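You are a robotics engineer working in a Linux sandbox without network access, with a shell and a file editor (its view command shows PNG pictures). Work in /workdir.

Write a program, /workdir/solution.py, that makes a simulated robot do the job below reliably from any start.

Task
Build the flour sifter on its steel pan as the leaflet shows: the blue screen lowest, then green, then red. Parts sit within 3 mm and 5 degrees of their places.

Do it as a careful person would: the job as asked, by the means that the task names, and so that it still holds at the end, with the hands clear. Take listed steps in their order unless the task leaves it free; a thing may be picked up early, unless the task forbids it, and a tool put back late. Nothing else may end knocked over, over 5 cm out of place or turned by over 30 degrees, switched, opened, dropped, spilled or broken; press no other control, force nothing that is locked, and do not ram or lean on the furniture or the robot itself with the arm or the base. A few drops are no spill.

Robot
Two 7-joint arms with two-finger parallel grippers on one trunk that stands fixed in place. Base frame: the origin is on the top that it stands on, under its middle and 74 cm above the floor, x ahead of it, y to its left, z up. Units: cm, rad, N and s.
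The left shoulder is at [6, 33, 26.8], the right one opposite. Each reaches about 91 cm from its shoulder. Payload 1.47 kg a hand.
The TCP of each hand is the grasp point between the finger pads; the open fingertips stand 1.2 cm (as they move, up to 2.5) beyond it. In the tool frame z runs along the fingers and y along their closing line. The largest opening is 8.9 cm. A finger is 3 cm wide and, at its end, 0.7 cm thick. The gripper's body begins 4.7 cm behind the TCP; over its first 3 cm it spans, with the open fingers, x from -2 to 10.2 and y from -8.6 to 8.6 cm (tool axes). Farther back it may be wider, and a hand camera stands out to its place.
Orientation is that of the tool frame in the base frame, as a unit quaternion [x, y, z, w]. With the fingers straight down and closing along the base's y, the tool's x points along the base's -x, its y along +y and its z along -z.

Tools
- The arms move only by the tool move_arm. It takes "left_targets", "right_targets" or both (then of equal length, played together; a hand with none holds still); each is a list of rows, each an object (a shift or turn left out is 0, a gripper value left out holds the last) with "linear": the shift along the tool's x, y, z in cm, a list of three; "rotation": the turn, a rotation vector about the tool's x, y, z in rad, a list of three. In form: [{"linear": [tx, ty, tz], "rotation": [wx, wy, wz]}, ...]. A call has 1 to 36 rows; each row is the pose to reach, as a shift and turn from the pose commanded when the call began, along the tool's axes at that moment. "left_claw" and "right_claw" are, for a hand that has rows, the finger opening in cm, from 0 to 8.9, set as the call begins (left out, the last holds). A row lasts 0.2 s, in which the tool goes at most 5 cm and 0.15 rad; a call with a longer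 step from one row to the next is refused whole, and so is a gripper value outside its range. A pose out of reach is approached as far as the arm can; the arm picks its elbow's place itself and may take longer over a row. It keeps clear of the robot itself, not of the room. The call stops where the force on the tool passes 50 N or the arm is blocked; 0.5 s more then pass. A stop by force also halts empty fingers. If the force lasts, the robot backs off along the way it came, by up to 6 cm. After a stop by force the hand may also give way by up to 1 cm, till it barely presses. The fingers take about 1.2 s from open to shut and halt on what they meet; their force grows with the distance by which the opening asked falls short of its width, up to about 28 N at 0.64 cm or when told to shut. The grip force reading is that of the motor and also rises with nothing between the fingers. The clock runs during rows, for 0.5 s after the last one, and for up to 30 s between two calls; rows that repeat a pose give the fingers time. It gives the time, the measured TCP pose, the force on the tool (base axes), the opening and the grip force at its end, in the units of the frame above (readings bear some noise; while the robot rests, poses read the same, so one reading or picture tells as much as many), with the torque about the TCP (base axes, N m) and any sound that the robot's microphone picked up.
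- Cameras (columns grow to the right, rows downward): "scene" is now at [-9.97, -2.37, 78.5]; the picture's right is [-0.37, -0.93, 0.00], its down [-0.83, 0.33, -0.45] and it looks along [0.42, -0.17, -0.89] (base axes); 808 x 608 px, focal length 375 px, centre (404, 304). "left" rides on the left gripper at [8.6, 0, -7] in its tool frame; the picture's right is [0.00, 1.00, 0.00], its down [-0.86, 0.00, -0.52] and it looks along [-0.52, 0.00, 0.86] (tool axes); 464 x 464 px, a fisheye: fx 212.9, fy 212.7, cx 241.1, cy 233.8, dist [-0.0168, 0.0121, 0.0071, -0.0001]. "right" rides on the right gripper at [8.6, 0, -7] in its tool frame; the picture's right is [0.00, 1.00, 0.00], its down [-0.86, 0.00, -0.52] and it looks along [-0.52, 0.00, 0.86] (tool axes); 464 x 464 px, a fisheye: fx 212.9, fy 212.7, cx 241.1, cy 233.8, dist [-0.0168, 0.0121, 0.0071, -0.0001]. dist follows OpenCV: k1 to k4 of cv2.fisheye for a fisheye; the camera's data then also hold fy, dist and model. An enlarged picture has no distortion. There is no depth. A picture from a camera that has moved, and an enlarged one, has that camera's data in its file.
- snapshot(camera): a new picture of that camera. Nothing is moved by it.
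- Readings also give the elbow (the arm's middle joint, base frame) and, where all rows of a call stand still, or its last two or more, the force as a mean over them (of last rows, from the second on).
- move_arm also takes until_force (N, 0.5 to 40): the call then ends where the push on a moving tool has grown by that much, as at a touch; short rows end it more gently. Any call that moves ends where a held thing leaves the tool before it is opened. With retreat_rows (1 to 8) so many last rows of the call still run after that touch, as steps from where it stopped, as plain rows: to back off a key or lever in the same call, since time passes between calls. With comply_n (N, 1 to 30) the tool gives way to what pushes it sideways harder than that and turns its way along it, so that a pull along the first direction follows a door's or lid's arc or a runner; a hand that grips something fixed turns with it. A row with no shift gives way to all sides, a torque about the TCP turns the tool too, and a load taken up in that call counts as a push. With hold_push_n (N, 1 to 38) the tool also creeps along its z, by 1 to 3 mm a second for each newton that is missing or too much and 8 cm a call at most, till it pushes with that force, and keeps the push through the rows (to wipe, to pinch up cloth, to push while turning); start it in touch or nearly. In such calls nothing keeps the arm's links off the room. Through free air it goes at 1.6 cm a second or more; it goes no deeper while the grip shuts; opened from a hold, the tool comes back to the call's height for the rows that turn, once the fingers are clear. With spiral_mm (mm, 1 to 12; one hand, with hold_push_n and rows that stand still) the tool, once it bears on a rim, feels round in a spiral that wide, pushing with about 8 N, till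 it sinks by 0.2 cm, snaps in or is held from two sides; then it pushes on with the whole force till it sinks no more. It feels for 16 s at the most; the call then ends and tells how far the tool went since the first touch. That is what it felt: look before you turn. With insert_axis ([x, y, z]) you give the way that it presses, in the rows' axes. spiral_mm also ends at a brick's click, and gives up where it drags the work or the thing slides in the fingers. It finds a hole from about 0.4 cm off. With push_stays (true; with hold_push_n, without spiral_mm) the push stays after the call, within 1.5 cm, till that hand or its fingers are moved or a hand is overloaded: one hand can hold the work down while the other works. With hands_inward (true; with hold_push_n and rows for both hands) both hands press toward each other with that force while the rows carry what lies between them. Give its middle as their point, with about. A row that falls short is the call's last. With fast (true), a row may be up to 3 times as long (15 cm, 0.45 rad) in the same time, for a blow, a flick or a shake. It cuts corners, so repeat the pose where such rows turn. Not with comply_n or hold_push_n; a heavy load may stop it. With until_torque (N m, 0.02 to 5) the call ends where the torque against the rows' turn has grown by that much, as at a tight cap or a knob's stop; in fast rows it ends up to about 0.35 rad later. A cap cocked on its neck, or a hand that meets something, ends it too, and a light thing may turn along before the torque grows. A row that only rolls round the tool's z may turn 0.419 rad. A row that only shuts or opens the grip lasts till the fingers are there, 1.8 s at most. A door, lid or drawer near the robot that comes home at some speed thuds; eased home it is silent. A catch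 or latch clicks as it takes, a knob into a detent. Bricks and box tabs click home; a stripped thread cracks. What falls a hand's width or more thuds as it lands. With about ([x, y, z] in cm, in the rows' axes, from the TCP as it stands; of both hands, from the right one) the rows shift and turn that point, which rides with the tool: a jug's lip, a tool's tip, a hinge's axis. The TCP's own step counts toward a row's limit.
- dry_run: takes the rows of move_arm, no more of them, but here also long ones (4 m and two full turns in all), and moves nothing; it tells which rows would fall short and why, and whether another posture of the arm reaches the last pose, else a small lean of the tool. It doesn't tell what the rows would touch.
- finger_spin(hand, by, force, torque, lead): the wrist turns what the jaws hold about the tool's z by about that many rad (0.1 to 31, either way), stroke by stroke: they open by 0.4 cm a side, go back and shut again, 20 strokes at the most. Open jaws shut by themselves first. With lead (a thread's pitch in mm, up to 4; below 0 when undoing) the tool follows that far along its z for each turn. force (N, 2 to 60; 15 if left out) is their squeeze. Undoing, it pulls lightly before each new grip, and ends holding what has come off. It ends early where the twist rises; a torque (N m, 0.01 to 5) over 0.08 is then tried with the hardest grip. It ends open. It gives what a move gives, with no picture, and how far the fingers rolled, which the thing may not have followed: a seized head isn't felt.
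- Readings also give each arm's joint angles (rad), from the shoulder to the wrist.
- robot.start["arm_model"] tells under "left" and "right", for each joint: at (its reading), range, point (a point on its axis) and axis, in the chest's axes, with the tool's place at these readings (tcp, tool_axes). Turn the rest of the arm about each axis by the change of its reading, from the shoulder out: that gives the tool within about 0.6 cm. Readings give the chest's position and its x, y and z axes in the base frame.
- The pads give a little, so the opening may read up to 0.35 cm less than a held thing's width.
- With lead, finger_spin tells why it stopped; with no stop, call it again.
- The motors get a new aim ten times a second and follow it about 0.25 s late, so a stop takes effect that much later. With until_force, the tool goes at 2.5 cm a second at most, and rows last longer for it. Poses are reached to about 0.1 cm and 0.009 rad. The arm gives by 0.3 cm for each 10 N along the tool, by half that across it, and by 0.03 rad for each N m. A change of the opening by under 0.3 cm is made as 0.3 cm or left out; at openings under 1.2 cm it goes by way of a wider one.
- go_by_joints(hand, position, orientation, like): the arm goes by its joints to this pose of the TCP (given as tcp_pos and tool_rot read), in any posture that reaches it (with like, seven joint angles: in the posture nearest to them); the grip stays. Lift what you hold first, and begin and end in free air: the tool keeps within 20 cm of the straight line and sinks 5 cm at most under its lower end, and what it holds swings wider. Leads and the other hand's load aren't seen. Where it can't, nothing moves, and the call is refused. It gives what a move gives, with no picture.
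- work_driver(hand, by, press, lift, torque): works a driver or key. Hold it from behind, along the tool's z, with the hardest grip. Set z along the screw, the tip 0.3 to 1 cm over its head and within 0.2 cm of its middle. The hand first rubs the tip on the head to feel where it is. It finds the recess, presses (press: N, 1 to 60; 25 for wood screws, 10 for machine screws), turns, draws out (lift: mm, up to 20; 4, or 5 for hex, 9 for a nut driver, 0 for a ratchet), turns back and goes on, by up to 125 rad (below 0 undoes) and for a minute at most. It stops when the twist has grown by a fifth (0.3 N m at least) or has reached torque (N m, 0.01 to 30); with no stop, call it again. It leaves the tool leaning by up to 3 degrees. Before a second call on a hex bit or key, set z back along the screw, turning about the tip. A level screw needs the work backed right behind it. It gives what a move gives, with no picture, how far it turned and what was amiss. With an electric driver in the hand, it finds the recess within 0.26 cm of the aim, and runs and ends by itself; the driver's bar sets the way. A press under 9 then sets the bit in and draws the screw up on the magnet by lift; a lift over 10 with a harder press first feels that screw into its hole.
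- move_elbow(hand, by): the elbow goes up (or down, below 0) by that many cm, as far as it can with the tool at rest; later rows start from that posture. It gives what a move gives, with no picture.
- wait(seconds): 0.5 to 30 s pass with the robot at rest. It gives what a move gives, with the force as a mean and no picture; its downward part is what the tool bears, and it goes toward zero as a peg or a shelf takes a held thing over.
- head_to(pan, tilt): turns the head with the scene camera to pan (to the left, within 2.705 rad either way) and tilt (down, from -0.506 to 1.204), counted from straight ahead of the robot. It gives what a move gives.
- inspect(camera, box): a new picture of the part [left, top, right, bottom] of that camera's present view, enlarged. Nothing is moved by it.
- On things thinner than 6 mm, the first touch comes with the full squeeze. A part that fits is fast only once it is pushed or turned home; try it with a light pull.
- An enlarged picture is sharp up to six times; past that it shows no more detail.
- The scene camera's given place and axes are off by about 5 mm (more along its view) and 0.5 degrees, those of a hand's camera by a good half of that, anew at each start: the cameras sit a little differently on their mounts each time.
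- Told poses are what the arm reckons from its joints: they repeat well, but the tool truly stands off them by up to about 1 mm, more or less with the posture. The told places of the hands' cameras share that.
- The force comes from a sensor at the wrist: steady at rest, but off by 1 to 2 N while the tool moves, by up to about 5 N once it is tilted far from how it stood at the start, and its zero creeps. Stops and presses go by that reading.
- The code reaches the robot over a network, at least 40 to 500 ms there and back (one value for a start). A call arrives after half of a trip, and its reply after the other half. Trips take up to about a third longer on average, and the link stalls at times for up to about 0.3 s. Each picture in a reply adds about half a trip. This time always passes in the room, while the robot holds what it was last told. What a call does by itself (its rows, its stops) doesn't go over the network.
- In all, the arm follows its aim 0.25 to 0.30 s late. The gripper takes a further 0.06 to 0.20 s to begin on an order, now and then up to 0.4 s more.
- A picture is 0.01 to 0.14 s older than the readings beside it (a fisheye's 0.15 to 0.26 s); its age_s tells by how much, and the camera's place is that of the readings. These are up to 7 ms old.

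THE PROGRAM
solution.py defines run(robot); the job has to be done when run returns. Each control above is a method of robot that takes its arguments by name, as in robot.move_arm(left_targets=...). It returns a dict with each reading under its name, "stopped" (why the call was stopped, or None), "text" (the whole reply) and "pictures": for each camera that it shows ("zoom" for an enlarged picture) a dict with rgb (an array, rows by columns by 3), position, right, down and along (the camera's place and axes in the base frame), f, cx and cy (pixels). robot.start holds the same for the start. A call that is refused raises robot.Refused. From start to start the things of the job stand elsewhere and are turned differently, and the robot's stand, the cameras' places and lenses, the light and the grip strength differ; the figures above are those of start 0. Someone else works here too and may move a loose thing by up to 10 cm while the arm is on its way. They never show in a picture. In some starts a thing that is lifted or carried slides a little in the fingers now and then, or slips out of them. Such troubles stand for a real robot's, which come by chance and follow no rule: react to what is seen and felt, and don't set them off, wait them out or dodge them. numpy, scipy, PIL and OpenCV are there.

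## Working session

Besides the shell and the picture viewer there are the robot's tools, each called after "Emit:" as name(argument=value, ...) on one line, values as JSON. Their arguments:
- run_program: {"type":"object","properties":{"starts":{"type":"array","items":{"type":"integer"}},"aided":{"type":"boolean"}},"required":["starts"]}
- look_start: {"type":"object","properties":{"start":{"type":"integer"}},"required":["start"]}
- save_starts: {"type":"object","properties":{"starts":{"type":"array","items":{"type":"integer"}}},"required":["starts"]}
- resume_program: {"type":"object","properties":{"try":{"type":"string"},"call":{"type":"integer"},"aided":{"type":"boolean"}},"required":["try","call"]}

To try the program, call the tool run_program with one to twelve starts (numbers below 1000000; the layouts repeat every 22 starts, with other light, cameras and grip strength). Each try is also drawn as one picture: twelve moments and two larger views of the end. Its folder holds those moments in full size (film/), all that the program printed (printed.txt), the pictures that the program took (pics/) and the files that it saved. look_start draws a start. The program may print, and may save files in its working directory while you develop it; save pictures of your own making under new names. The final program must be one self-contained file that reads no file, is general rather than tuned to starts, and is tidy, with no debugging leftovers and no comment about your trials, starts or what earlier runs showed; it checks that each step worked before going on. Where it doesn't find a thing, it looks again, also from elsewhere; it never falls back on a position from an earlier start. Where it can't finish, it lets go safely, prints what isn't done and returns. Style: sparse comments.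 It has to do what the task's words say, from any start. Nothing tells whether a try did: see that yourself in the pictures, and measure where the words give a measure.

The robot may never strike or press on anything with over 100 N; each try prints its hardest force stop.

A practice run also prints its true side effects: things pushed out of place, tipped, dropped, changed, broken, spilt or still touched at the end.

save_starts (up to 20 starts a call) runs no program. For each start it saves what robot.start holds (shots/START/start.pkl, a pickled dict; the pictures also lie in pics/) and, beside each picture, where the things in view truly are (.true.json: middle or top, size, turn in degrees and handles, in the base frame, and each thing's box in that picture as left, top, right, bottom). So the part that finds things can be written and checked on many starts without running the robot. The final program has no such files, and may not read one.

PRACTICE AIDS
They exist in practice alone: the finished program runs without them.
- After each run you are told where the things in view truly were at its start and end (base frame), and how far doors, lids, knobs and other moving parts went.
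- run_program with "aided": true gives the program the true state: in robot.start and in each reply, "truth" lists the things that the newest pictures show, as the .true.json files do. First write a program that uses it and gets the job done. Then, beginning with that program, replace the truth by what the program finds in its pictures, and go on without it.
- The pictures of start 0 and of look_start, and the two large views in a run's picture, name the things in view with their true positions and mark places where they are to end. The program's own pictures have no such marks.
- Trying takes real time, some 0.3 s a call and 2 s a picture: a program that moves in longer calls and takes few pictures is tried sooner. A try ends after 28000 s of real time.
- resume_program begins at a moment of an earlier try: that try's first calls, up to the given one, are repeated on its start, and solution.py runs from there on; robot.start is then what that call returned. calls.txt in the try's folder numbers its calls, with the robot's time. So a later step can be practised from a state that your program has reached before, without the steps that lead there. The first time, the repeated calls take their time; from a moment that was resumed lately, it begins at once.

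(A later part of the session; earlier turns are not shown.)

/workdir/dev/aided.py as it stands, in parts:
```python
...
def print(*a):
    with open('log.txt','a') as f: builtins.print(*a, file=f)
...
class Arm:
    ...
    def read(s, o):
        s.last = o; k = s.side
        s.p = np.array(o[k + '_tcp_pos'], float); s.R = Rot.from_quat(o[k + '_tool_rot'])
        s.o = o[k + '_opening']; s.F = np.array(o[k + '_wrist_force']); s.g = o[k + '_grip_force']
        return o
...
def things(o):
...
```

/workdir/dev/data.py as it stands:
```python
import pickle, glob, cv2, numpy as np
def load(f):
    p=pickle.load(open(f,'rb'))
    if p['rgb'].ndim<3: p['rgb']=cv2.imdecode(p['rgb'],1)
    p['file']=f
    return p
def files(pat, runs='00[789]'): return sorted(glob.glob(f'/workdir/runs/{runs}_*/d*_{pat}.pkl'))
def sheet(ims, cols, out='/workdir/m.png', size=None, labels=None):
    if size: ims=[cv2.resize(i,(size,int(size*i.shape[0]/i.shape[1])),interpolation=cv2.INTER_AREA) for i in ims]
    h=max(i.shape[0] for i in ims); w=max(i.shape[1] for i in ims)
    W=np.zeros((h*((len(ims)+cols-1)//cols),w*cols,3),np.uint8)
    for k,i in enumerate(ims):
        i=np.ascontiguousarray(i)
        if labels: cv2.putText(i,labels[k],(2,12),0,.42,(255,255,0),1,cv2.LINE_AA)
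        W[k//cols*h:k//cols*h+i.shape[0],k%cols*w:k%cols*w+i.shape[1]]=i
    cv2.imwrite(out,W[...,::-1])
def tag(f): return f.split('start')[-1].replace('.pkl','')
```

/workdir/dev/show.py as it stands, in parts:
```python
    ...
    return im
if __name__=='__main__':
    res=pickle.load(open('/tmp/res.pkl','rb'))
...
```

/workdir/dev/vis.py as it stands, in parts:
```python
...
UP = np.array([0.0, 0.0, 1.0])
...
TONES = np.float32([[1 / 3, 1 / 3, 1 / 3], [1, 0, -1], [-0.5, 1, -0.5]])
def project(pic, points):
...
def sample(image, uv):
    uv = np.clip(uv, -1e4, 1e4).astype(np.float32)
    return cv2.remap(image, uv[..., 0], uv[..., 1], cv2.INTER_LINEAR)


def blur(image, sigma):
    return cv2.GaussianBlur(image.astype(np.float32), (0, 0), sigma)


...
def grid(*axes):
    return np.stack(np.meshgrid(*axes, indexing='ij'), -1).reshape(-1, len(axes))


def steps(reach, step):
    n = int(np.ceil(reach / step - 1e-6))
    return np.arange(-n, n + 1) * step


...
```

View /workdir/m.png

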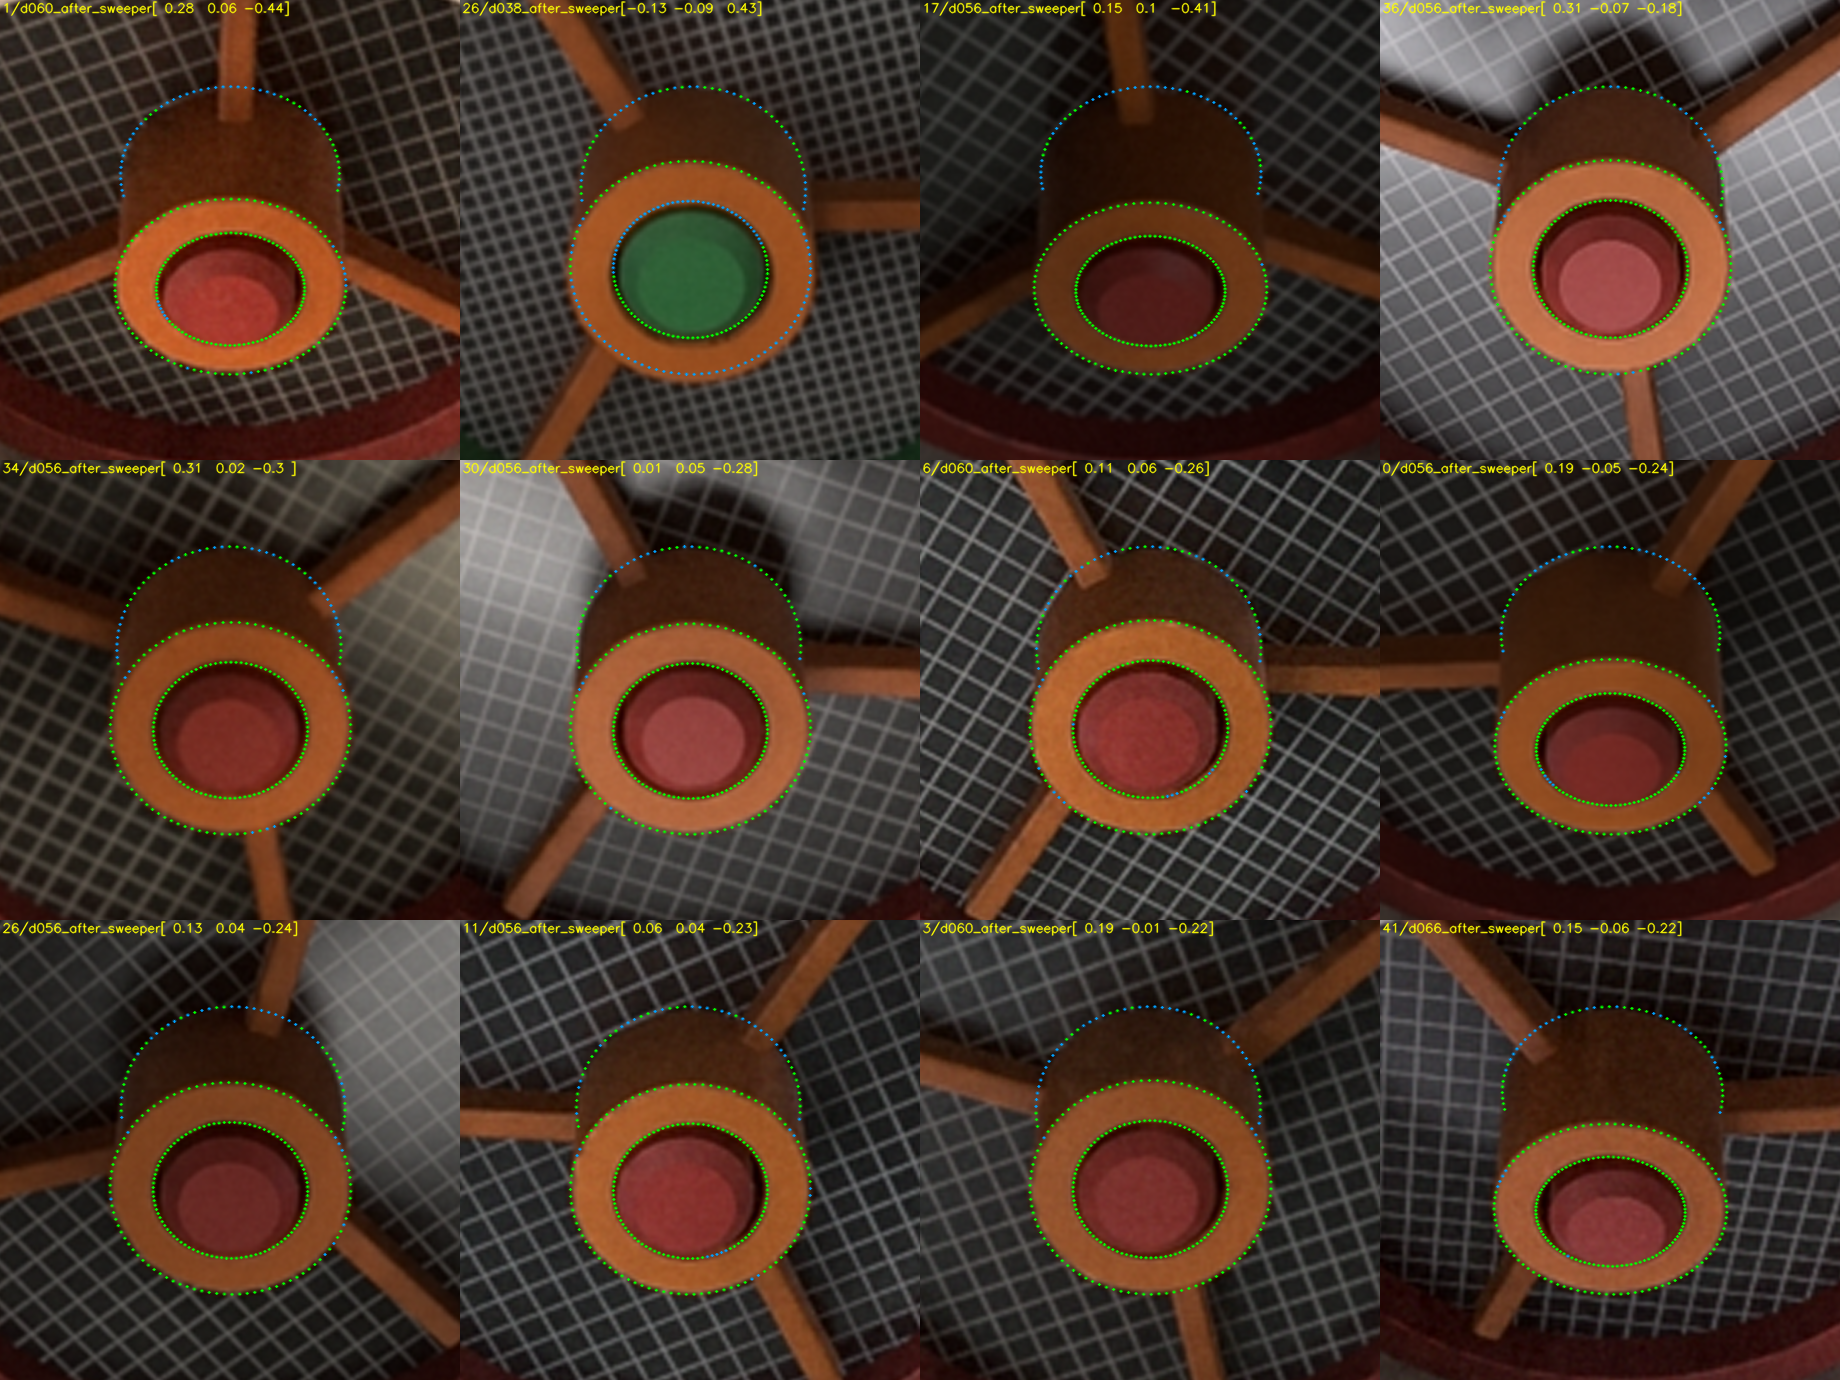

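```bash
cd /workdir/dev; cat > rect.py <<'E'
from data import *
from vis import *
CELL=.2
XS,YS=np.arange(-4,72,CELL),np.arange(-68,62,CELL)
def plan(pic,z,img):
    P=grid(XS,YS,[z]).reshape(len(XS),len(YS),3)
    return sample(img,project(pic,P))
if __name__=='__main__':
    fs=files('scenez'); ims=[]
    for f in [fs[0],fs[12],fs[30],files('fish')[20],files('fish')[150]]:
        p=load(f); T=np.log(blur(p['rgb'],.7)+8)@TONES.T
        t=plan(p,1,T); m=np.median(t[70:240,160:460].reshape(-1,3),0); print(m)
        t=t-m
        ims+=[plan(p,1,p['rgb'])[::-1,::-1]]+[np.repeat(np.clip(128+t[::-1,::-1,i:i+1]*s,0,255).astype(np.uint8),3,2) for i,s in((1,128),(2,250))]
    sheet(ims,3)
E
python rect.py
```

```text
[4.738898   0.5857748  0.07925673]
[4.974574   0.475223   0.06176964]
[5.020067   0.48742908 0.07358501]
[4.954398   0.36874637 0.0680708 ]
[0. 0. 0.]
```

View /workdir/m.png

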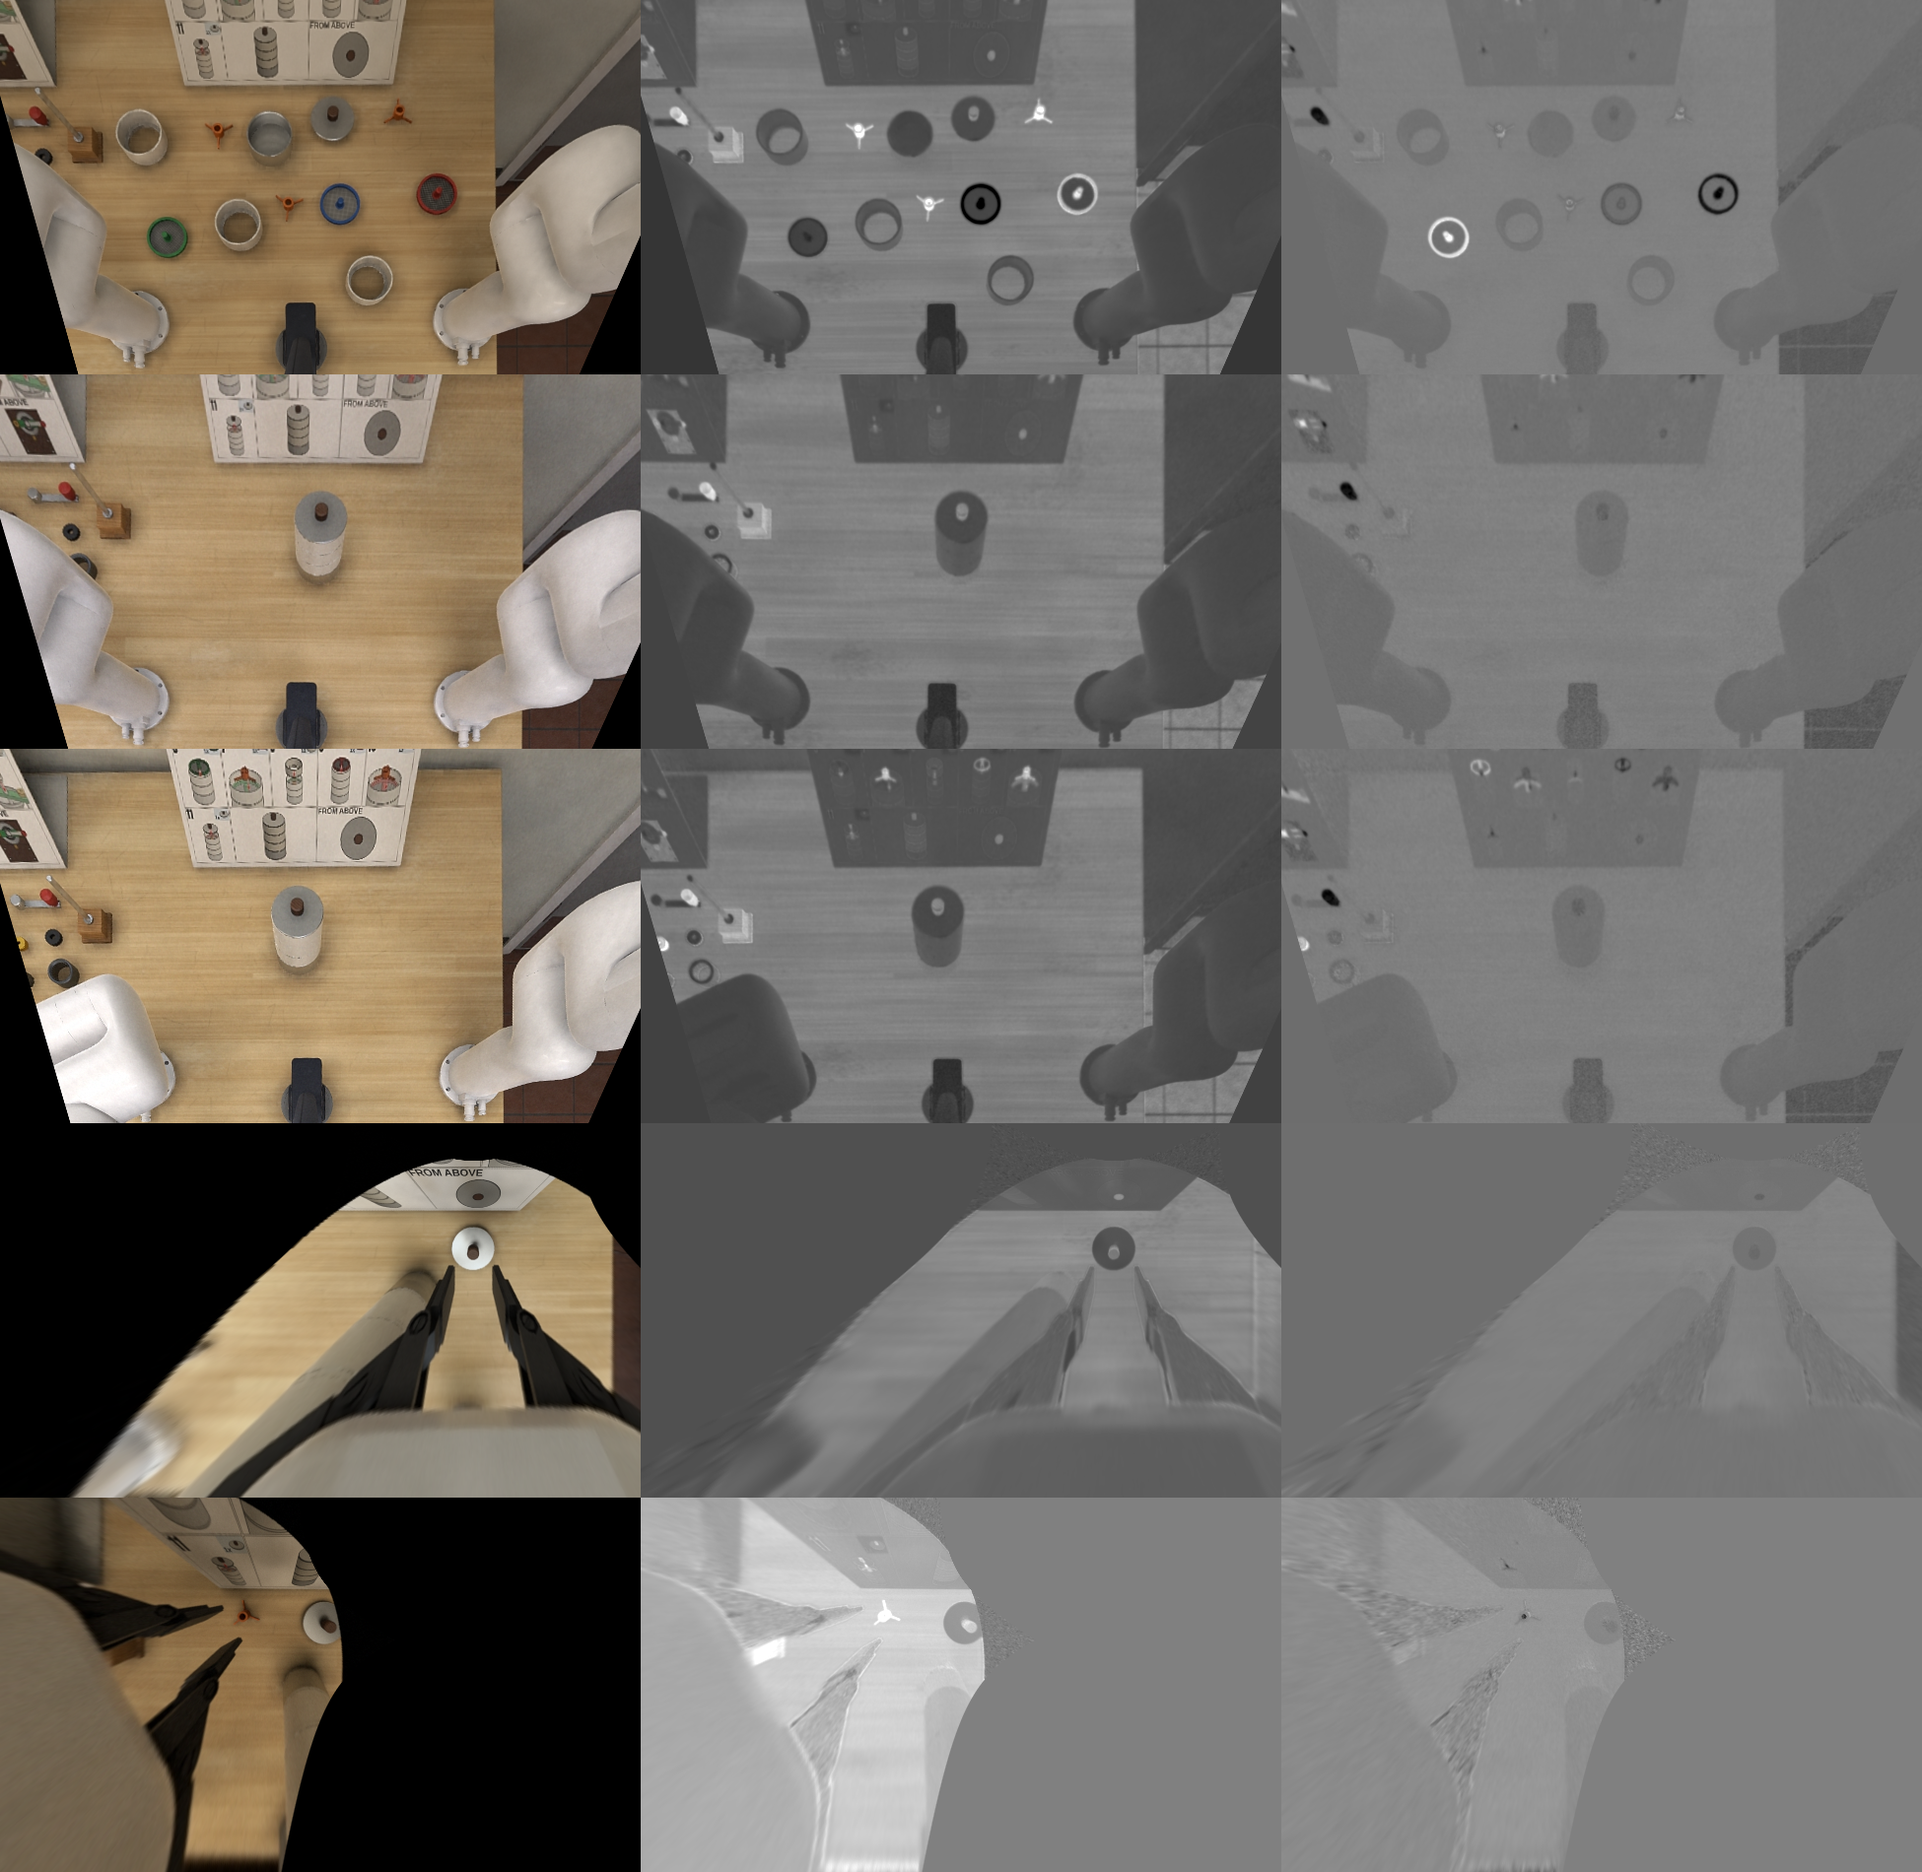

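```bash
cd /workdir/dev; cat > det.py <<'E'
from vis import *

CELL = 0.2
XS, YS = np.arange(-6, 76, CELL), np.arange(-70, 64, CELL)
GROUND = grid(XS, YS, [0]).reshape(len(XS), len(YS), 3)
PATCH = (grid(steps(5.4, CELL), steps(5.4, CELL)) @ [1, 1j]).reshape(55, 55)


def ring_mean(image, inner, outer, turns=0):
    """Mean over an annulus round each cell, or its harmonic with so many turns."""
    kernel = ((abs(PATCH) >= inner) & (abs(PATCH) <= outer)) * np.exp(-1j * turns * np.angle(PATCH))
    mean = fftconvolve(image, kernel[::-1, ::-1] / abs(kernel).sum(), 'same')
    return mean if turns else mean.real


from scipy.signal import fftconvolve
from scipy.ndimage import maximum_filter


class Overview:
    """A picture laid flat on the table, in tones relative to the wood."""

    def __init__(self, pic):
        self.pic = pic
        self.image = np.log(blur(pic['rgb'], 0.7) + 8) @ TONES.T
        eye = pic['position']
        uv = project(pic, GROUND)
        self.seen = np.linalg.norm(GROUND - eye, axis=2) < 2.0 * eye[2]
        self.seen &= sample(blur(pic['rgb'].max(2), 2), uv) > 12
        tones = sample(self.image, uv)[self.seen & (GROUND[..., 0] < 48) & (abs(GROUND[..., 1]) < 50)]
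        tones = tones[tones[:, 0] > np.percentile(tones[:, 0], 90) - 1]
        self.wood = np.median(tones[tones[:, 1] > np.percentile(tones[:, 1], 85) - 0.15], axis=0)

    def tones(self, height):
        return sample(self.image - self.wood, project(self.pic, GROUND + height * UP)).transpose(2, 0, 1)

    def rims(self, height):
        gx, gy = np.gradient(self.tones(height) * np.float32([0.5, 1, 1])[:, None, None], axis=(1, 2))
        g = gx + 1j * gy
        bearing = (g * g).sum(0) / ((abs(g) ** 2).sum(0) + 0.02 ** 2)
        return ring_mean(bearing, 4.1, 4.55, 2).real


def ramp(value, low, high):
    return np.clip((value - low) / (high - low), 0, 1)


def features(view):
    light, warm, green = view.tones(0.9)
    F = {}
    colours = dict(blue=ramp(warm, -0.6, -1.0), green=ramp(green, 0.1, 0.35), red=ramp(green, -0.15, -0.4) * ramp(warm, -0.2, 0.1))
    for name, c in colours.items():
        F[name] = dict(s=ring_mean(c, 3.5, 4.0) - ring_mean(c, 2, 3) - ring_mean(c, 4.6, 5.2))
    _, w, g = view.tones(0.45)
    orange = ramp(w, 0.1, 0.6) * ramp(g, -0.5, -0.3)
    arms = abs(ring_mean(orange, 1.7, 3.1, 3))
    F['sweeper'] = dict(s=arms * ring_mean(orange, 0, 1.2) * 10 - 2 * ring_mean(orange, 3.8, 4.6), arms=arms, hub=ring_mean(orange, 0, 1.2), mid=ring_mean(orange, 2.2, 3.1), g=ring_mean(g, 0, 1.2))
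    l2, w2, g2 = view.tones(2.5)
    grey = ramp(warm, -0.1, -0.25) * ramp(warm, -1, -0.8)
    F['lid'] = dict(s=view.rims(0.9), grey=ring_mean(grey, 2.4, 4.0), knobw=ring_mean(w2, 0, 0.8) - ring_mean(warm, 2.4, 4), knobl=ring_mean(l2, 0, .8) - ring_mean(light, 2.4, 4), knobg=ring_mean(g2, 0, .8), out=ring_mean(grey, 4.8, 5.4), col=ring_mean(sum(colours.values()), 3.4, 4.2))
    l4, w4, g4 = view.tones(3.8)
    grey4 = ramp(w4, -0.1, -0.25) * ramp(w4, -1, -0.8)
    F['frame'] = F['pan'] = dict(s=view.rims(3.8), hole=ring_mean(ramp(w4, -.2, -.08), 0, 3.8), grey=ring_mean(grey4, 3.8, 4.4), out=ring_mean(grey4, 4.8, 5.4), l=ring_mean(l4, 4.05, 4.35), knobl=ring_mean(l2, 0, .8) - ring_mean(light, 2.4, 4), col=ring_mean(sum(colours.values()), 0, 5))
    return F
E
cat > evd.py <<'E'
import sys,time,os; sys.path.insert(0,'/workdir/dev')
os.environ['OMP_NUM_THREADS']='1'; os.environ['OPENBLAS_NUM_THREADS']='1'
from data import *
from aided import things, kind
from det import *
np.set_printoptions(precision=2,suppress=True,linewidth=200)
def pics():
    seen=set(); out=[]
    for f in files('scenez'):
        if int(f.split('/d')[-1][:3])<50: out.append(f)
    return out+files('fish')[::3]+[f'/workdir/shots/{i}/start.pkl#{c}' for i in range(24) for c in ('scene','left','right')]
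def get(f):
    if '#' in f:
        import json
        a,c=f.split('#'); p=pickle.load(open(a,'rb'))['pictures'][c]
        T=[]
        for j in glob.glob(os.path.dirname(a)+'/pics/*.true.json'):
            t=json.load(open(j)); T+=t if isinstance(t,list) else t['things']
        p['truth']=T
    else: p=load(f)
    for k in ('position','right','down','along'): p[k]=np.array(p[k],float)
    return p
def one(f):
    p=get(f); T=things(p); v=Overview(p); F=features(v); rows=[]
    for n,d in F.items():
        s=d['s']*v.seen
        for i,j in np.argwhere((s==maximum_filter(s,21))&(s>.15)):
            xy=GROUND[i,j,:2]; m=[(np.linalg.norm(t[1][:2]-xy),t[0],t[1][2]) for t in T]; m=min(m) if m else (99,'',0)
            rows.append(dict(f=f,n=n,xy=xy,d=m[0],true=m[1],z=m[2],ang=np.degrees(np.arctan(np.linalg.norm(xy-p['position'][:2])/p['position'][2])),**{k:float(a[i,j]) for k,a in d.items()}))
    return rows,v.wood
if __name__=='__main__':
    from multiprocessing import Pool
    t=time.time(); fs=pics(); R=Pool(2).map(one,fs); print(len(fs),time.time()-t)
    pickle.dump(R,open('/tmp/det.pkl','wb'))
    W=np.array([r[1] for r in R]); print('wood',np.percentile(W,[0,5,50,95,100],axis=0))
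    rows=sum([r[0] for r in R],[])
    for n in ('blue','green','red','sweeper','lid','frame','pan'):
        L=[r for r in rows if r['n']==n]; pos=[r for r in L if r['true']==n and r['d']<1.8 and r['z']<.3]; neg=[r for r in L if not(r['true']==n and r['d']<2.5)]
        print(n,len(pos),len(neg),'dist',np.percentile([r['d'] for r in pos],[50,95]))
        for k in list(L[0])[7:]:
            print('  ',k,np.percentile([r[k] for r in pos],[0,3,15,50,85,97,100]),np.percentile([r[k] for r in neg],[0,3,50,97,100]) if neg else '')
E
ls ../shots/0 ../shots/0/pics; head -c 300 ../shots/0/pics/*scene.true.json; python evd.py
```

```text
../shots/0:
pics
start.pkl

../shots/0/pics:
000_left.json
000_left.png
000_left.true.json
000_right.json
000_right.png
000_right.true.json
000_scene.json
000_scene.png
000_scene.true.json
{"time_s": 0.0, "things": [{"name": "sifter pan", "centre": [36.4, -22.3, 1.8], "size": [8.8, 8.8, 3.6], "yaw": -92.0, "tilt": 0, "foot_top_z": [0.0, 3.6], "box": [390, 242, 427, 280]}, {"name": "sieve frame", "centre": [11.9, -6.0, 2.0], "size": [8.8, 8.8, 4.0], "yaw": -95.0, "tilt": 0, "foot_top_z173 53.56123208999634
wood [[4.47 0.3  0.01]
 [4.59 0.38 0.05]
 [4.79 0.46 0.07]
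 [5.04 0.58 0.09]
 [5.17 0.68 0.12]]
blue 107 6 dist [0.57 1.3 ]
   s [0.17 0.33 0.5  0.69 0.92 0.96 0.99] [0.17 0.18 0.33 0.53 0.53]
green 106 3 dist [0.58 1.45]
   s [0.16 0.38 0.54 0.76 0.95 0.98 0.99] [0.2  0.21 0.41 0.42 0.43]
red 117 3 dist [0.54 1.32]
   s [0.23 0.31 0.43 0.6  0.88 0.93 0.97] [0.15 0.15 0.15 0.15 0.15]
sweeper 329 237 dist [0.6  1.54]
   s [0.16 0.28 0.37 0.63 0.9  1.12 1.82] [0.15 0.16 0.29 0.59 1.03]
   arms [0.03 0.03 0.05 0.07 0.1  0.12 0.19] [0.04 0.05 0.07 0.1  0.13]
   hub [0.32 0.58 0.76 0.9  0.95 0.97 0.99] [0.28 0.32 0.5  0.74 0.91]
   mid [0.02 0.03 0.04 0.07 0.1  0.16 0.22] [0.04 0.05 0.1  0.3  0.42]
   g [-0.11 -0.09 -0.04 -0.02  0.    0.02  0.05] [-0.42 -0.38  0.02  0.17  0.24]
lid 137 13703 dist [0.5  1.35]
   s [0.3  0.46 0.83 0.91 0.94 0.95 0.97] [0.15 0.15 0.21 0.85 0.98]
   grey [0.44 0.87 0.94 0.99 1.   1.   1.  ] [-0.   -0.    0.19  1.    1.  ]
   knobw [0.01 0.23 0.33 0.39 0.43 0.47 0.5 ] [-0.9  -0.17 -0.    0.17  0.85]
   knobl [-1.05 -0.94 -0.8  -0.67 -0.61 -0.47  0.35] [-2.06 -0.47  0.02  0.3   1.1 ]
   knobg [-0.12 -0.11 -0.11 -0.1  -0.09 -0.06  0.  ] [-0.44 -0.15 -0.03  0.01  0.42]
   out [-0.   -0.   -0.    0.01  0.12  0.29  0.51] [-0.    0.    0.32  1.    1.  ]
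   col [-0.   -0.   -0.    0.    0.    0.    0.11] [-0.   -0.    0.    0.1   0.92]
frame 250 13935 dist [0.6 1.5]
   s [0.17 0.27 0.74 0.9  0.92 0.93 0.94] [0.15 0.15 0.21 0.63 0.97]
   hole [0.01 0.04 0.34 0.52 0.61 0.65 0.86] [-0.   -0.    0.52  1.    1.  ]
   grey [0.27 0.55 0.65 0.74 0.86 0.96 0.99] [-0.    0.    0.32  1.    1.  ]
   out [0.   0.02 0.12 0.23 0.3  0.63 0.86] [-0.    0.    0.37  1.    1.  ]
   l [-2.12 -0.86 -0.2  -0.01  0.07  0.13  0.23] [-2.62 -1.36 -0.11  0.25  0.61]
   knobl [-1.16 -0.44 -0.21 -0.06  0.06  0.14  0.55] [-2.24 -0.81  0.01  0.31  1.14]
   col [-0.   -0.   -0.    0.    0.    0.    0.01] [-0.   -0.    0.    0.09  0.26]
pan 109 14106 dist [0.54 1.39]
   s [0.19 0.38 0.82 0.92 0.95 0.96 0.97] [0.15 0.15 0.21 0.75 0.96]
   hole [-0.   -0.   -0.    0.    0.    0.43  0.58] [-0.   -0.    0.54  1.    1.  ]
   grey [0.25 0.47 0.82 0.97 0.99 1.   1.  ] [-0.    0.    0.34  1.    1.  ]
   out [-0.   -0.    0.    0.    0.07  0.37  0.5 ] [-0.    0.    0.36  1.    1.  ]
   l [-1.49 -0.47 -0.19 -0.11 -0.    0.14  0.3 ] [-2.62 -1.36 -0.1   0.25  0.61]
   knobl [-1.32 -0.02  0.12  0.18  0.22  0.31  0.86] [-2.24 -0.81  0.01  0.31  1.14]
   col [-0.   -0.   -0.    0.    0.    0.    0.02] [-0.   -0.    0.    0.09  0.26]
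```

```bash
cd /workdir/dev; python - <<'E'
s=open('det.py').read()
a=s.index('class Overview')
s=s[:a]+'''def ramp(value, low, high):
    return np.clip((value - low) / (high - low), 0, 1)


def peaks(score, least):
    cells = np.argwhere((score == maximum_filter(score, 21)) & (score > least))
    return [(score[i, j], GROUND[i, j]) for i, j in cells]


class Overview:
    """A picture laid flat on the table, in tones (light, warm, green) relative to the wood."""

    def __init__(self, pic):
        self.pic = pic
        self.image = np.log(blur(pic['rgb'], 0.7) + 8) @ TONES.T
        uv = project(pic, GROUND)
        self.seen = np.linalg.norm(GROUND - pic['position'], axis=2) < 1.7 * pic['position'][2]
        self.seen &= sample(blur(pic['rgb'].max(2), 2), uv) > 12
        tones = sample(self.image, uv)[self.seen & (GROUND[..., 0] < 48) & (abs(GROUND[..., 1]) < 50)]
        tones = tones[tones[:, 0] > np.percentile(tones[:, 0], 90) - 1]
        self.image -= np.median(tones[tones[:, 1] > np.percentile(tones[:, 1], 85) - 0.15], axis=0)

    def tones(self, height):
        return sample(self.image, project(self.pic, GROUND + height * UP)).transpose(2, 0, 1)

    def grey(self, height):
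        return ramp(self.tones(height)[1], -0.1, -0.25)

    def rims(self, height):
        gx, gy = np.gradient(self.tones(height) * np.float32([0.5, 1, 1])[:, None, None], axis=(1, 2))
        slope = gx + 1j * gy
        bearing = (slope * slope).sum(0) / ((abs(slope) ** 2).sum(0) + 0.02 ** 2)
        return ring_mean(bearing, 4.1, 4.55, 2).real

    def parts(self):
        light, warm, green = self.tones(0.9)
        colours = dict(blue=ramp(warm, -0.6, -1.0), green=ramp(green, 0.1, 0.35),
                       red=ramp(green, -0.15, -0.4) * ramp(warm, -0.2, 0.1))
        scores = {name: 0.3 + ring_mean(c, 3.5, 4.0) - ring_mean(c, 2, 3) - ring_mean(c, 4.6, 5.2)
                  for name, c in colours.items()}
        plain = ring_mean(sum(colours.values()), 0, 5) < 0.05

        knob_light, knob_warm, _ = self.tones(2.5)
        knob = ring_mean(knob_light, 0, 0.8) - ring_mean(light, 2.4, 4) < -0.3
        knob &= ring_mean(knob_warm, 0, 0.8) - ring_mean(warm, 2.4, 4) > 0.15
        grey = self.grey(0.9)
        disc = (ring_mean(grey, 2.4, 4) > 0.8) & (ring_mean(grey, 4.8, 5.4) < 0.6)
        scores['lid'] = self.rims(0.9) * (plain & knob & disc)

        grey = self.grey(3.8)
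        inside = ring_mean(grey, 0, 3.8)
        wall = self.rims(3.8) * (plain & (ring_mean(grey, 3.8, 4.4) > 0.5) & (ring_mean(grey, 4.8, 5.4) < 0.65))
        scores['frame'] = wall * (inside < 0.78)
        scores['pan'] = wall * ((inside > 0.9) & ~knob)

        _, warm, green = self.tones(0.45)
        orange = ramp(warm, 0.1, 0.6) * ramp(green, -0.5, -0.3)
        arms, spread = abs(ring_mean(orange, 1.7, 3.1, 3)), ring_mean(orange, 1.7, 3.1)
        hub = ring_mean(orange, 0, 1.2) * (abs(ring_mean(green, 0, 1.2) + 0.04) < 0.13)
        scores['sweeper'] = np.sqrt(np.maximum(hub, 0)) * arms / (spread + 0.015) * 1.2

        free = self.seen & np.all([np.linalg.norm(GROUND[..., :2] - c, axis=2) > r + 2 for c, r, _ in TRUNK], axis=0)
        found = sorted(((s, name, at) for name, score in scores.items() for s, at in peaks(score * free, LEAST)),
                       key=lambda f: -f[0])
        return [(name, at.copy(), s) for i, (s, name, at) in enumerate(found)
                if all(np.linalg.norm(at - other[2]) > 3.5 for other in found[:i])]
LEAST = .45
TRUNK = [(np.zeros(2), 4.5, 60), (np.array([6, 33.]), 6.5, 35), (np.array([6, -33.]), 6.5, 35)]
'''
open('det.py','w').write(s)
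s=open('evd.py').read()
a=s.index('def one(f)')
s=s[:a]+'''def one(f):
    p=get(f); T=things(p); v=Overview(p); D=v.parts(); rows=[]
    for n,at,s in D:
        m=[(np.linalg.norm(t[1][:2]-at[:2]),t[0],t[1][2]) for t in T if t[0]==n]; m=min(m) if m else (99,'',0)
        st=[t[1] for t in T if t[0]=='pan']
        tall=any(t[1][2]>1 for t in T) and st and np.linalg.norm(np.cross(st[0]+[0,0,6]-p['position'],at-p['position']))/np.linalg.norm(at-p['position'])<9
        if not tall: rows.append((f,n,at,s,m[0]<2.5))
    miss=[(f,t[0],t[1]) for t in T if t[1][2]<.3 and all(np.linalg.norm(t[1]-d[1])>2.5 or d[0]!=t[0] for d in D)]
    return rows,miss
if __name__=='__main__':
    from multiprocessing import Pool
    t=time.time(); fs=pics(); R=Pool(2).map(one,fs); print(len(fs),time.time()-t)
    pickle.dump(R,open('/tmp/det.pkl','wb'))
    rows=sum([r[0] for r in R],[]); miss=sum([r[1] for r in R],[])
    for n in ('blue','green','red','sweeper','lid','frame','pan'):
        print(n,np.percentile([r[3] for r in rows if r[1]==n and r[4]],[0,3,15,50]),'FP',[(tag(r[0])[-22:] if '#' not in r[0] else r[0].split('shots/')[1],r[2][:2].round(),float(round(r[3],2))) for r in sorted(rows,key=lambda r:-r[3]) if r[1]==n and not r[4]][:8])
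    print([(tag(m[0]),m[1],m[2][:2].round()) for m in miss if 'scenez' in m[0]])
'''
open('evd.py','w').write(s)
E
python evd.py | sed 's/array//g'
```

```text
173 45.389116287231445
blue [0.47 0.62 0.8  0.98] FP []
green [0.61 0.73 0.85 1.07] FP []
red [0.53 0.62 0.74 0.91] FP [('3/d002_scenez', ([50., 49.]), 0.45), ('21/start.pkl#left', ([44., 48.]), 0.45), ('3/d007_scenez', ([50., 49.]), 0.45)]
sweeper [0.45 0.55 0.7  0.82] FP [('13/start.pkl#left', ([ 74., -24.]), 0.58), ('9/start.pkl#left', ([ 30., -32.]), 0.54), ('1/start.pkl#left', ([ 33., -23.]), 0.53), ('30/d010_fish', ([ 15., -18.]), 0.53), ('22/start.pkl#left', ([ 31., -42.]), 0.52), ('12/start.pkl#left', ([ 34., -35.]), 0.51), ('18/start.pkl#left', ([ 30., -31.]), 0.5), ('7/start.pkl#left', ([ 29., -23.]), 0.5)]
lid [0.57 0.75 0.88 0.92] FP [('22/start.pkl#scene', ([43., 51.]), 0.86), ('0/start.pkl#scene', ([44., 50.]), 0.83)]
frame [0.47 0.64 0.81 0.9 ] FP [('21/start.pkl#right', ([20.,  6.]), 0.63), ('19/start.pkl#right', ([20., 14.]), 0.59), ('16/start.pkl#right', ([20., -4.]), 0.55), ('17/start.pkl#left', ([30.,  2.]), 0.54), ('5/start.pkl#right', ([ 17., -15.]), 0.51), ('41/d032_fish', ([25., 26.]), 0.51), ('41/d014_fish', ([42., -9.]), 0.5), ('36/d052_fish', ([47., -9.]), 0.49)]
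pan [0.46 0.85 0.89 0.92] FP [('11/d002_scenez', ([40.,  5.]), 0.93), ('15/d002_scenez', ([45., -8.]), 0.93), ('6/start.pkl#scene', ([41.,  0.]), 0.92), ('23/start.pkl#scene', ([44., -6.]), 0.91), ('2/start.pkl#scene', ([ 34., -16.]), 0.91), ('17/start.pkl#scene', ([39.,  3.]), 0.9), ('11/start.pkl#scene', ([40.,  5.]), 0.9), ('1/start.pkl#scene', ([46., -5.]), 0.9)]
[('1/d012_scenez', 'pan', ([42.,  6.])), ('0/d002_scenez', 'frame', ([ 19., -48.])), ('0/d002_scenez', 'sweeper', ([ 40., -56.])), ('11/d002_scenez', 'lid', ([41.,  6.])), ('15/d002_scenez', 'lid', ([48., -8.])), ('15/d031_scenez', 'pan', ([34., -3.])), ('6/d019_scenez', 'pan', ([28.,  3.])), ('35/d042_scenez', 'pan', ([27., -2.])), ('41/d024_scenez', 'pan', ([29., -0.]))]
```

```bash
cd /workdir/dev; python - <<'E'
from evd import *
ims=[]
for f,xy in (('/workdir/shots/22/start.pkl#scene',(43,51)),('/workdir/shots/0/start.pkl#scene',(44,50)),('/workdir/shots/21/start.pkl#right',(20,6))):
    p=get(f); u,v=project(p,np.r_[xy,1.]); im=cv2.getRectSubPix(p['rgb'],(120,120),(u,v)); ims.append(cv2.resize(im,None,fx=4,fy=4,interpolation=2))
    print([(t['name'],t['centre'],t['size']) for t in p['truth'] if np.linalg.norm(np.array(t['centre'][:2])-xy)<9])
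sheet(ims,3)
E
```

```text
[]
[]
[('sieve frame', [19.7, 8.5, 2.0], [8.8, 8.8, 4.0]), ('sieve frame', [19.7, 8.5, 2.0], [8.8, 8.8, 4.0]), ('sieve frame', [19.7, 8.5, 2.0], [8.8, 8.8, 4.0])]
```

View /workdir/m.png

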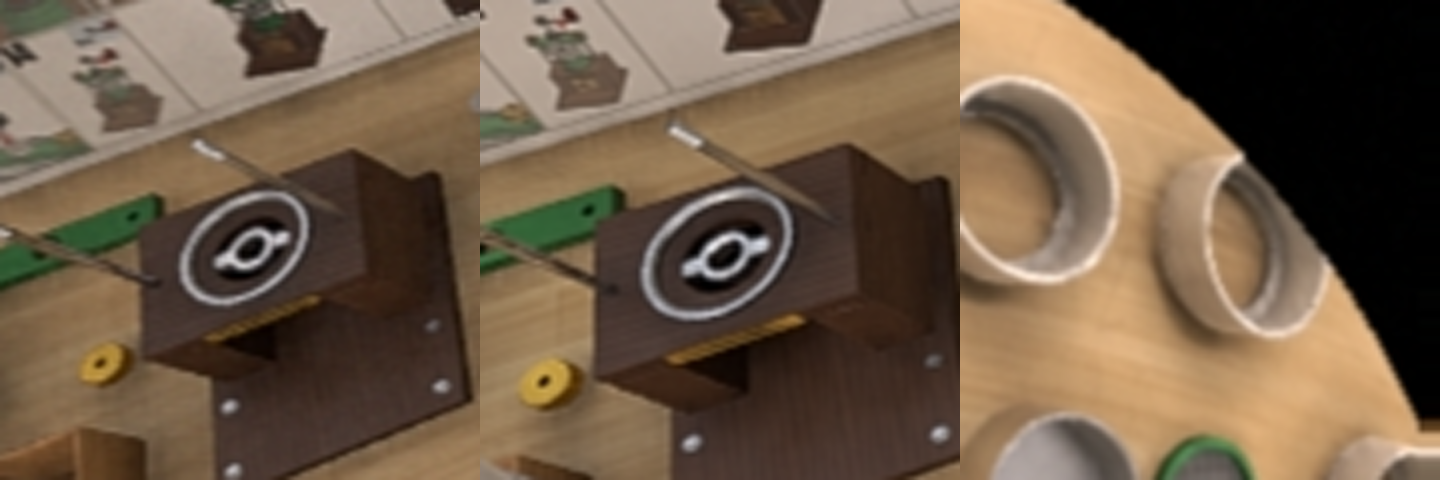

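```bash
cd /workdir; cat summ.py | head -30; ls runs/009_start29 | grep -v pkl; grep -n -B3 -A6 "SHORT" runs/009_start29/log.txt | cut -c1-420 | tail -32; sed -n 1,6p runs/009_start29/calls.txt | cut -c1-200; grep -h "seat" runs/009*/log.txt | awk 'NR%8==0' | cut -c1-100
```

```text
import json,pickle,sys
for s in range(24):
    st=pickle.load(open(f'shots/{s}/start.pkl','rb'))
    T={}
    for c in ('scene','left','right'):
        for t in json.load(open(f'shots/{s}/pics/000_{c}.true.json'))['things']:
            if 'centre' in t: T[(t['name'],tuple(t['centre']))]=t
            else: print(t)
    print('==',s,st['left_tcp_pos'],st['right_tcp_pos'],st.get('head pan, tilt'),st['chest position'])
    print('  ', '; '.join(f"{k[0].replace('sifter ','').replace(' screen','').replace('sieve ','')} {k[1][0]:.0f},{k[1][1]:.0f}"+(f" T{t['tilt']}" if t.get('tilt') else '') for k,t in sorted(T.items())))
calls.txt
film
film.png
log.txt
pics
printed.txt
solution.py
24-  held [ 0.03 -3.99  4.61] tilt 0 o 0.56 SLID
25-  seat [ 0.02 -0.01  0.05] [ 0.1 -0.2  0.6] 0.56
26-  stack [('frame', array([35.1,  2.2,  6.2]), 0), ('blue', array([35.1,  2.3,  3.9]), 0), ('frame', array([35.1,  2.3,  2.9]), 0), ('sweeper', array([35.17,  2.23,  4.3 ]), 0)]
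27:SHORT [ 12.94 -74.85  30.41] [ 12.33 -74.82  30.    -1.4    0.  ] joint angles: [-1.155, -0.194, -0.225, 2.023, -0.049, 1.306, 0.024]
28-right_elbow: [4.69, -32.89, 56.49]
29-right joints allow a turn about the tool's z of: [2.967, -3.142]
30-chest position: [0.01, -0.01, 26.82]
31-chest axes: [[1.0, 0.0, 0.0], [0.0, 1.0, 0.0], [0.0, 0.0, 1.0]]
32-head pan, tilt: [-0.052, 1.049]
33-== green try 0 left at [35.7 15.7  0. ] q [35.7 15.7  3.3 -0.7  0. ] off 0.0 clear 3.1 place [35.1  2.3 10.5 -0.7  0. ]
--
58-== sweeper try 0 right at [12.21 15.31  0.  ] q [12.21 15.31  3.25  1.05  0.  ] off 0.0 clear 6.0 place [35.    2.2  14.15  1.05  0.  ]
59-  shut 2.08 27.8 [12.13 15.38  3.18]
60-  lift [-0.04  0.08  3.18] tilt 1 o 2.08 
61:SHORT [12.18 15.37 16.66] [32.25 -2.56 18.75  1.05  0.  ] ached as far as the arm can: row 4 (row 4: the arm would meet the other arm; short by 2.1 cm and 0.0 rad)
62-right joints allow a turn about the tool's z of: [2.094, 0.0]
63-chest position: [0.01, -0.01, 26.82]
64-chest axes: [[1.0, 0.0, 0.0], [0.0, 1.0, 0.0], [0.0, 0.0, 1.0]]
65-head pan, tilt: [-0.052, 1.049]
66-  held [-0.11  0.08  3.16] tilt 1 o 2.08 
67-  seat [-0.02  0.04  0.01] [-0.2 -0.1  0.3] 2.08
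1 1.8 s move_arm
2 5.4 s go_by_joints
3 11.1 s move_arm
4 12.3 s move_arm
5 16.1 s go_by_joints
6 21.9 s move_arm
  seat [-0.02  0.04 -0.07] [-0.2  0.4  0. ] 1.19
  seat [-0.04 -0.08 -0.06] [-0.2  0.   0.4] 2.08
  seat [ 0.02 -0.01  0.05] [ 0.1 -0.2  0.6] 0.56
  seat [-0.01  0.02  0.12] [-1.1  0.2  0.8] 1.15
  seat [ 0.08 -0.06  0.04] [ 0.   0.1 -0.7] 2.16
  seat [ 0.03  0.05 -0.13] [ 0.  -0.4  0.7] 1.2
  seat [ 0.02 -0.03 -0.04] [-0.1 -0.3  0.7] 2.09
  seat [ 0.04  0.   -0.05] [-0.1  0.   0.6] 0.55
  seat [-0.   -0.01 -0.06] [-0.1 -0.3  0.5] 1.2
  seat [ 0.04 -0.01 -0.01] [-0.1  0.4  0.5] 2.16
  seat [-0.02  0.01 -0.03] [ 0.2 -0.1 -0.2] 1.2
  seat [ 0.06  0.03 -0.18] [ 0.  -0.4  0.4] 2.07
  seat [-0.    0.03 -0.  ] [0.1 0.1 0.7] 0.51
  seat [ 0.03  0.04 -0.03] [0.1 0.1 0.7] 1.19
  seat [ 0.01 -0.03  0.02] [ 0.3 -0.1  0.7] 2.15
```

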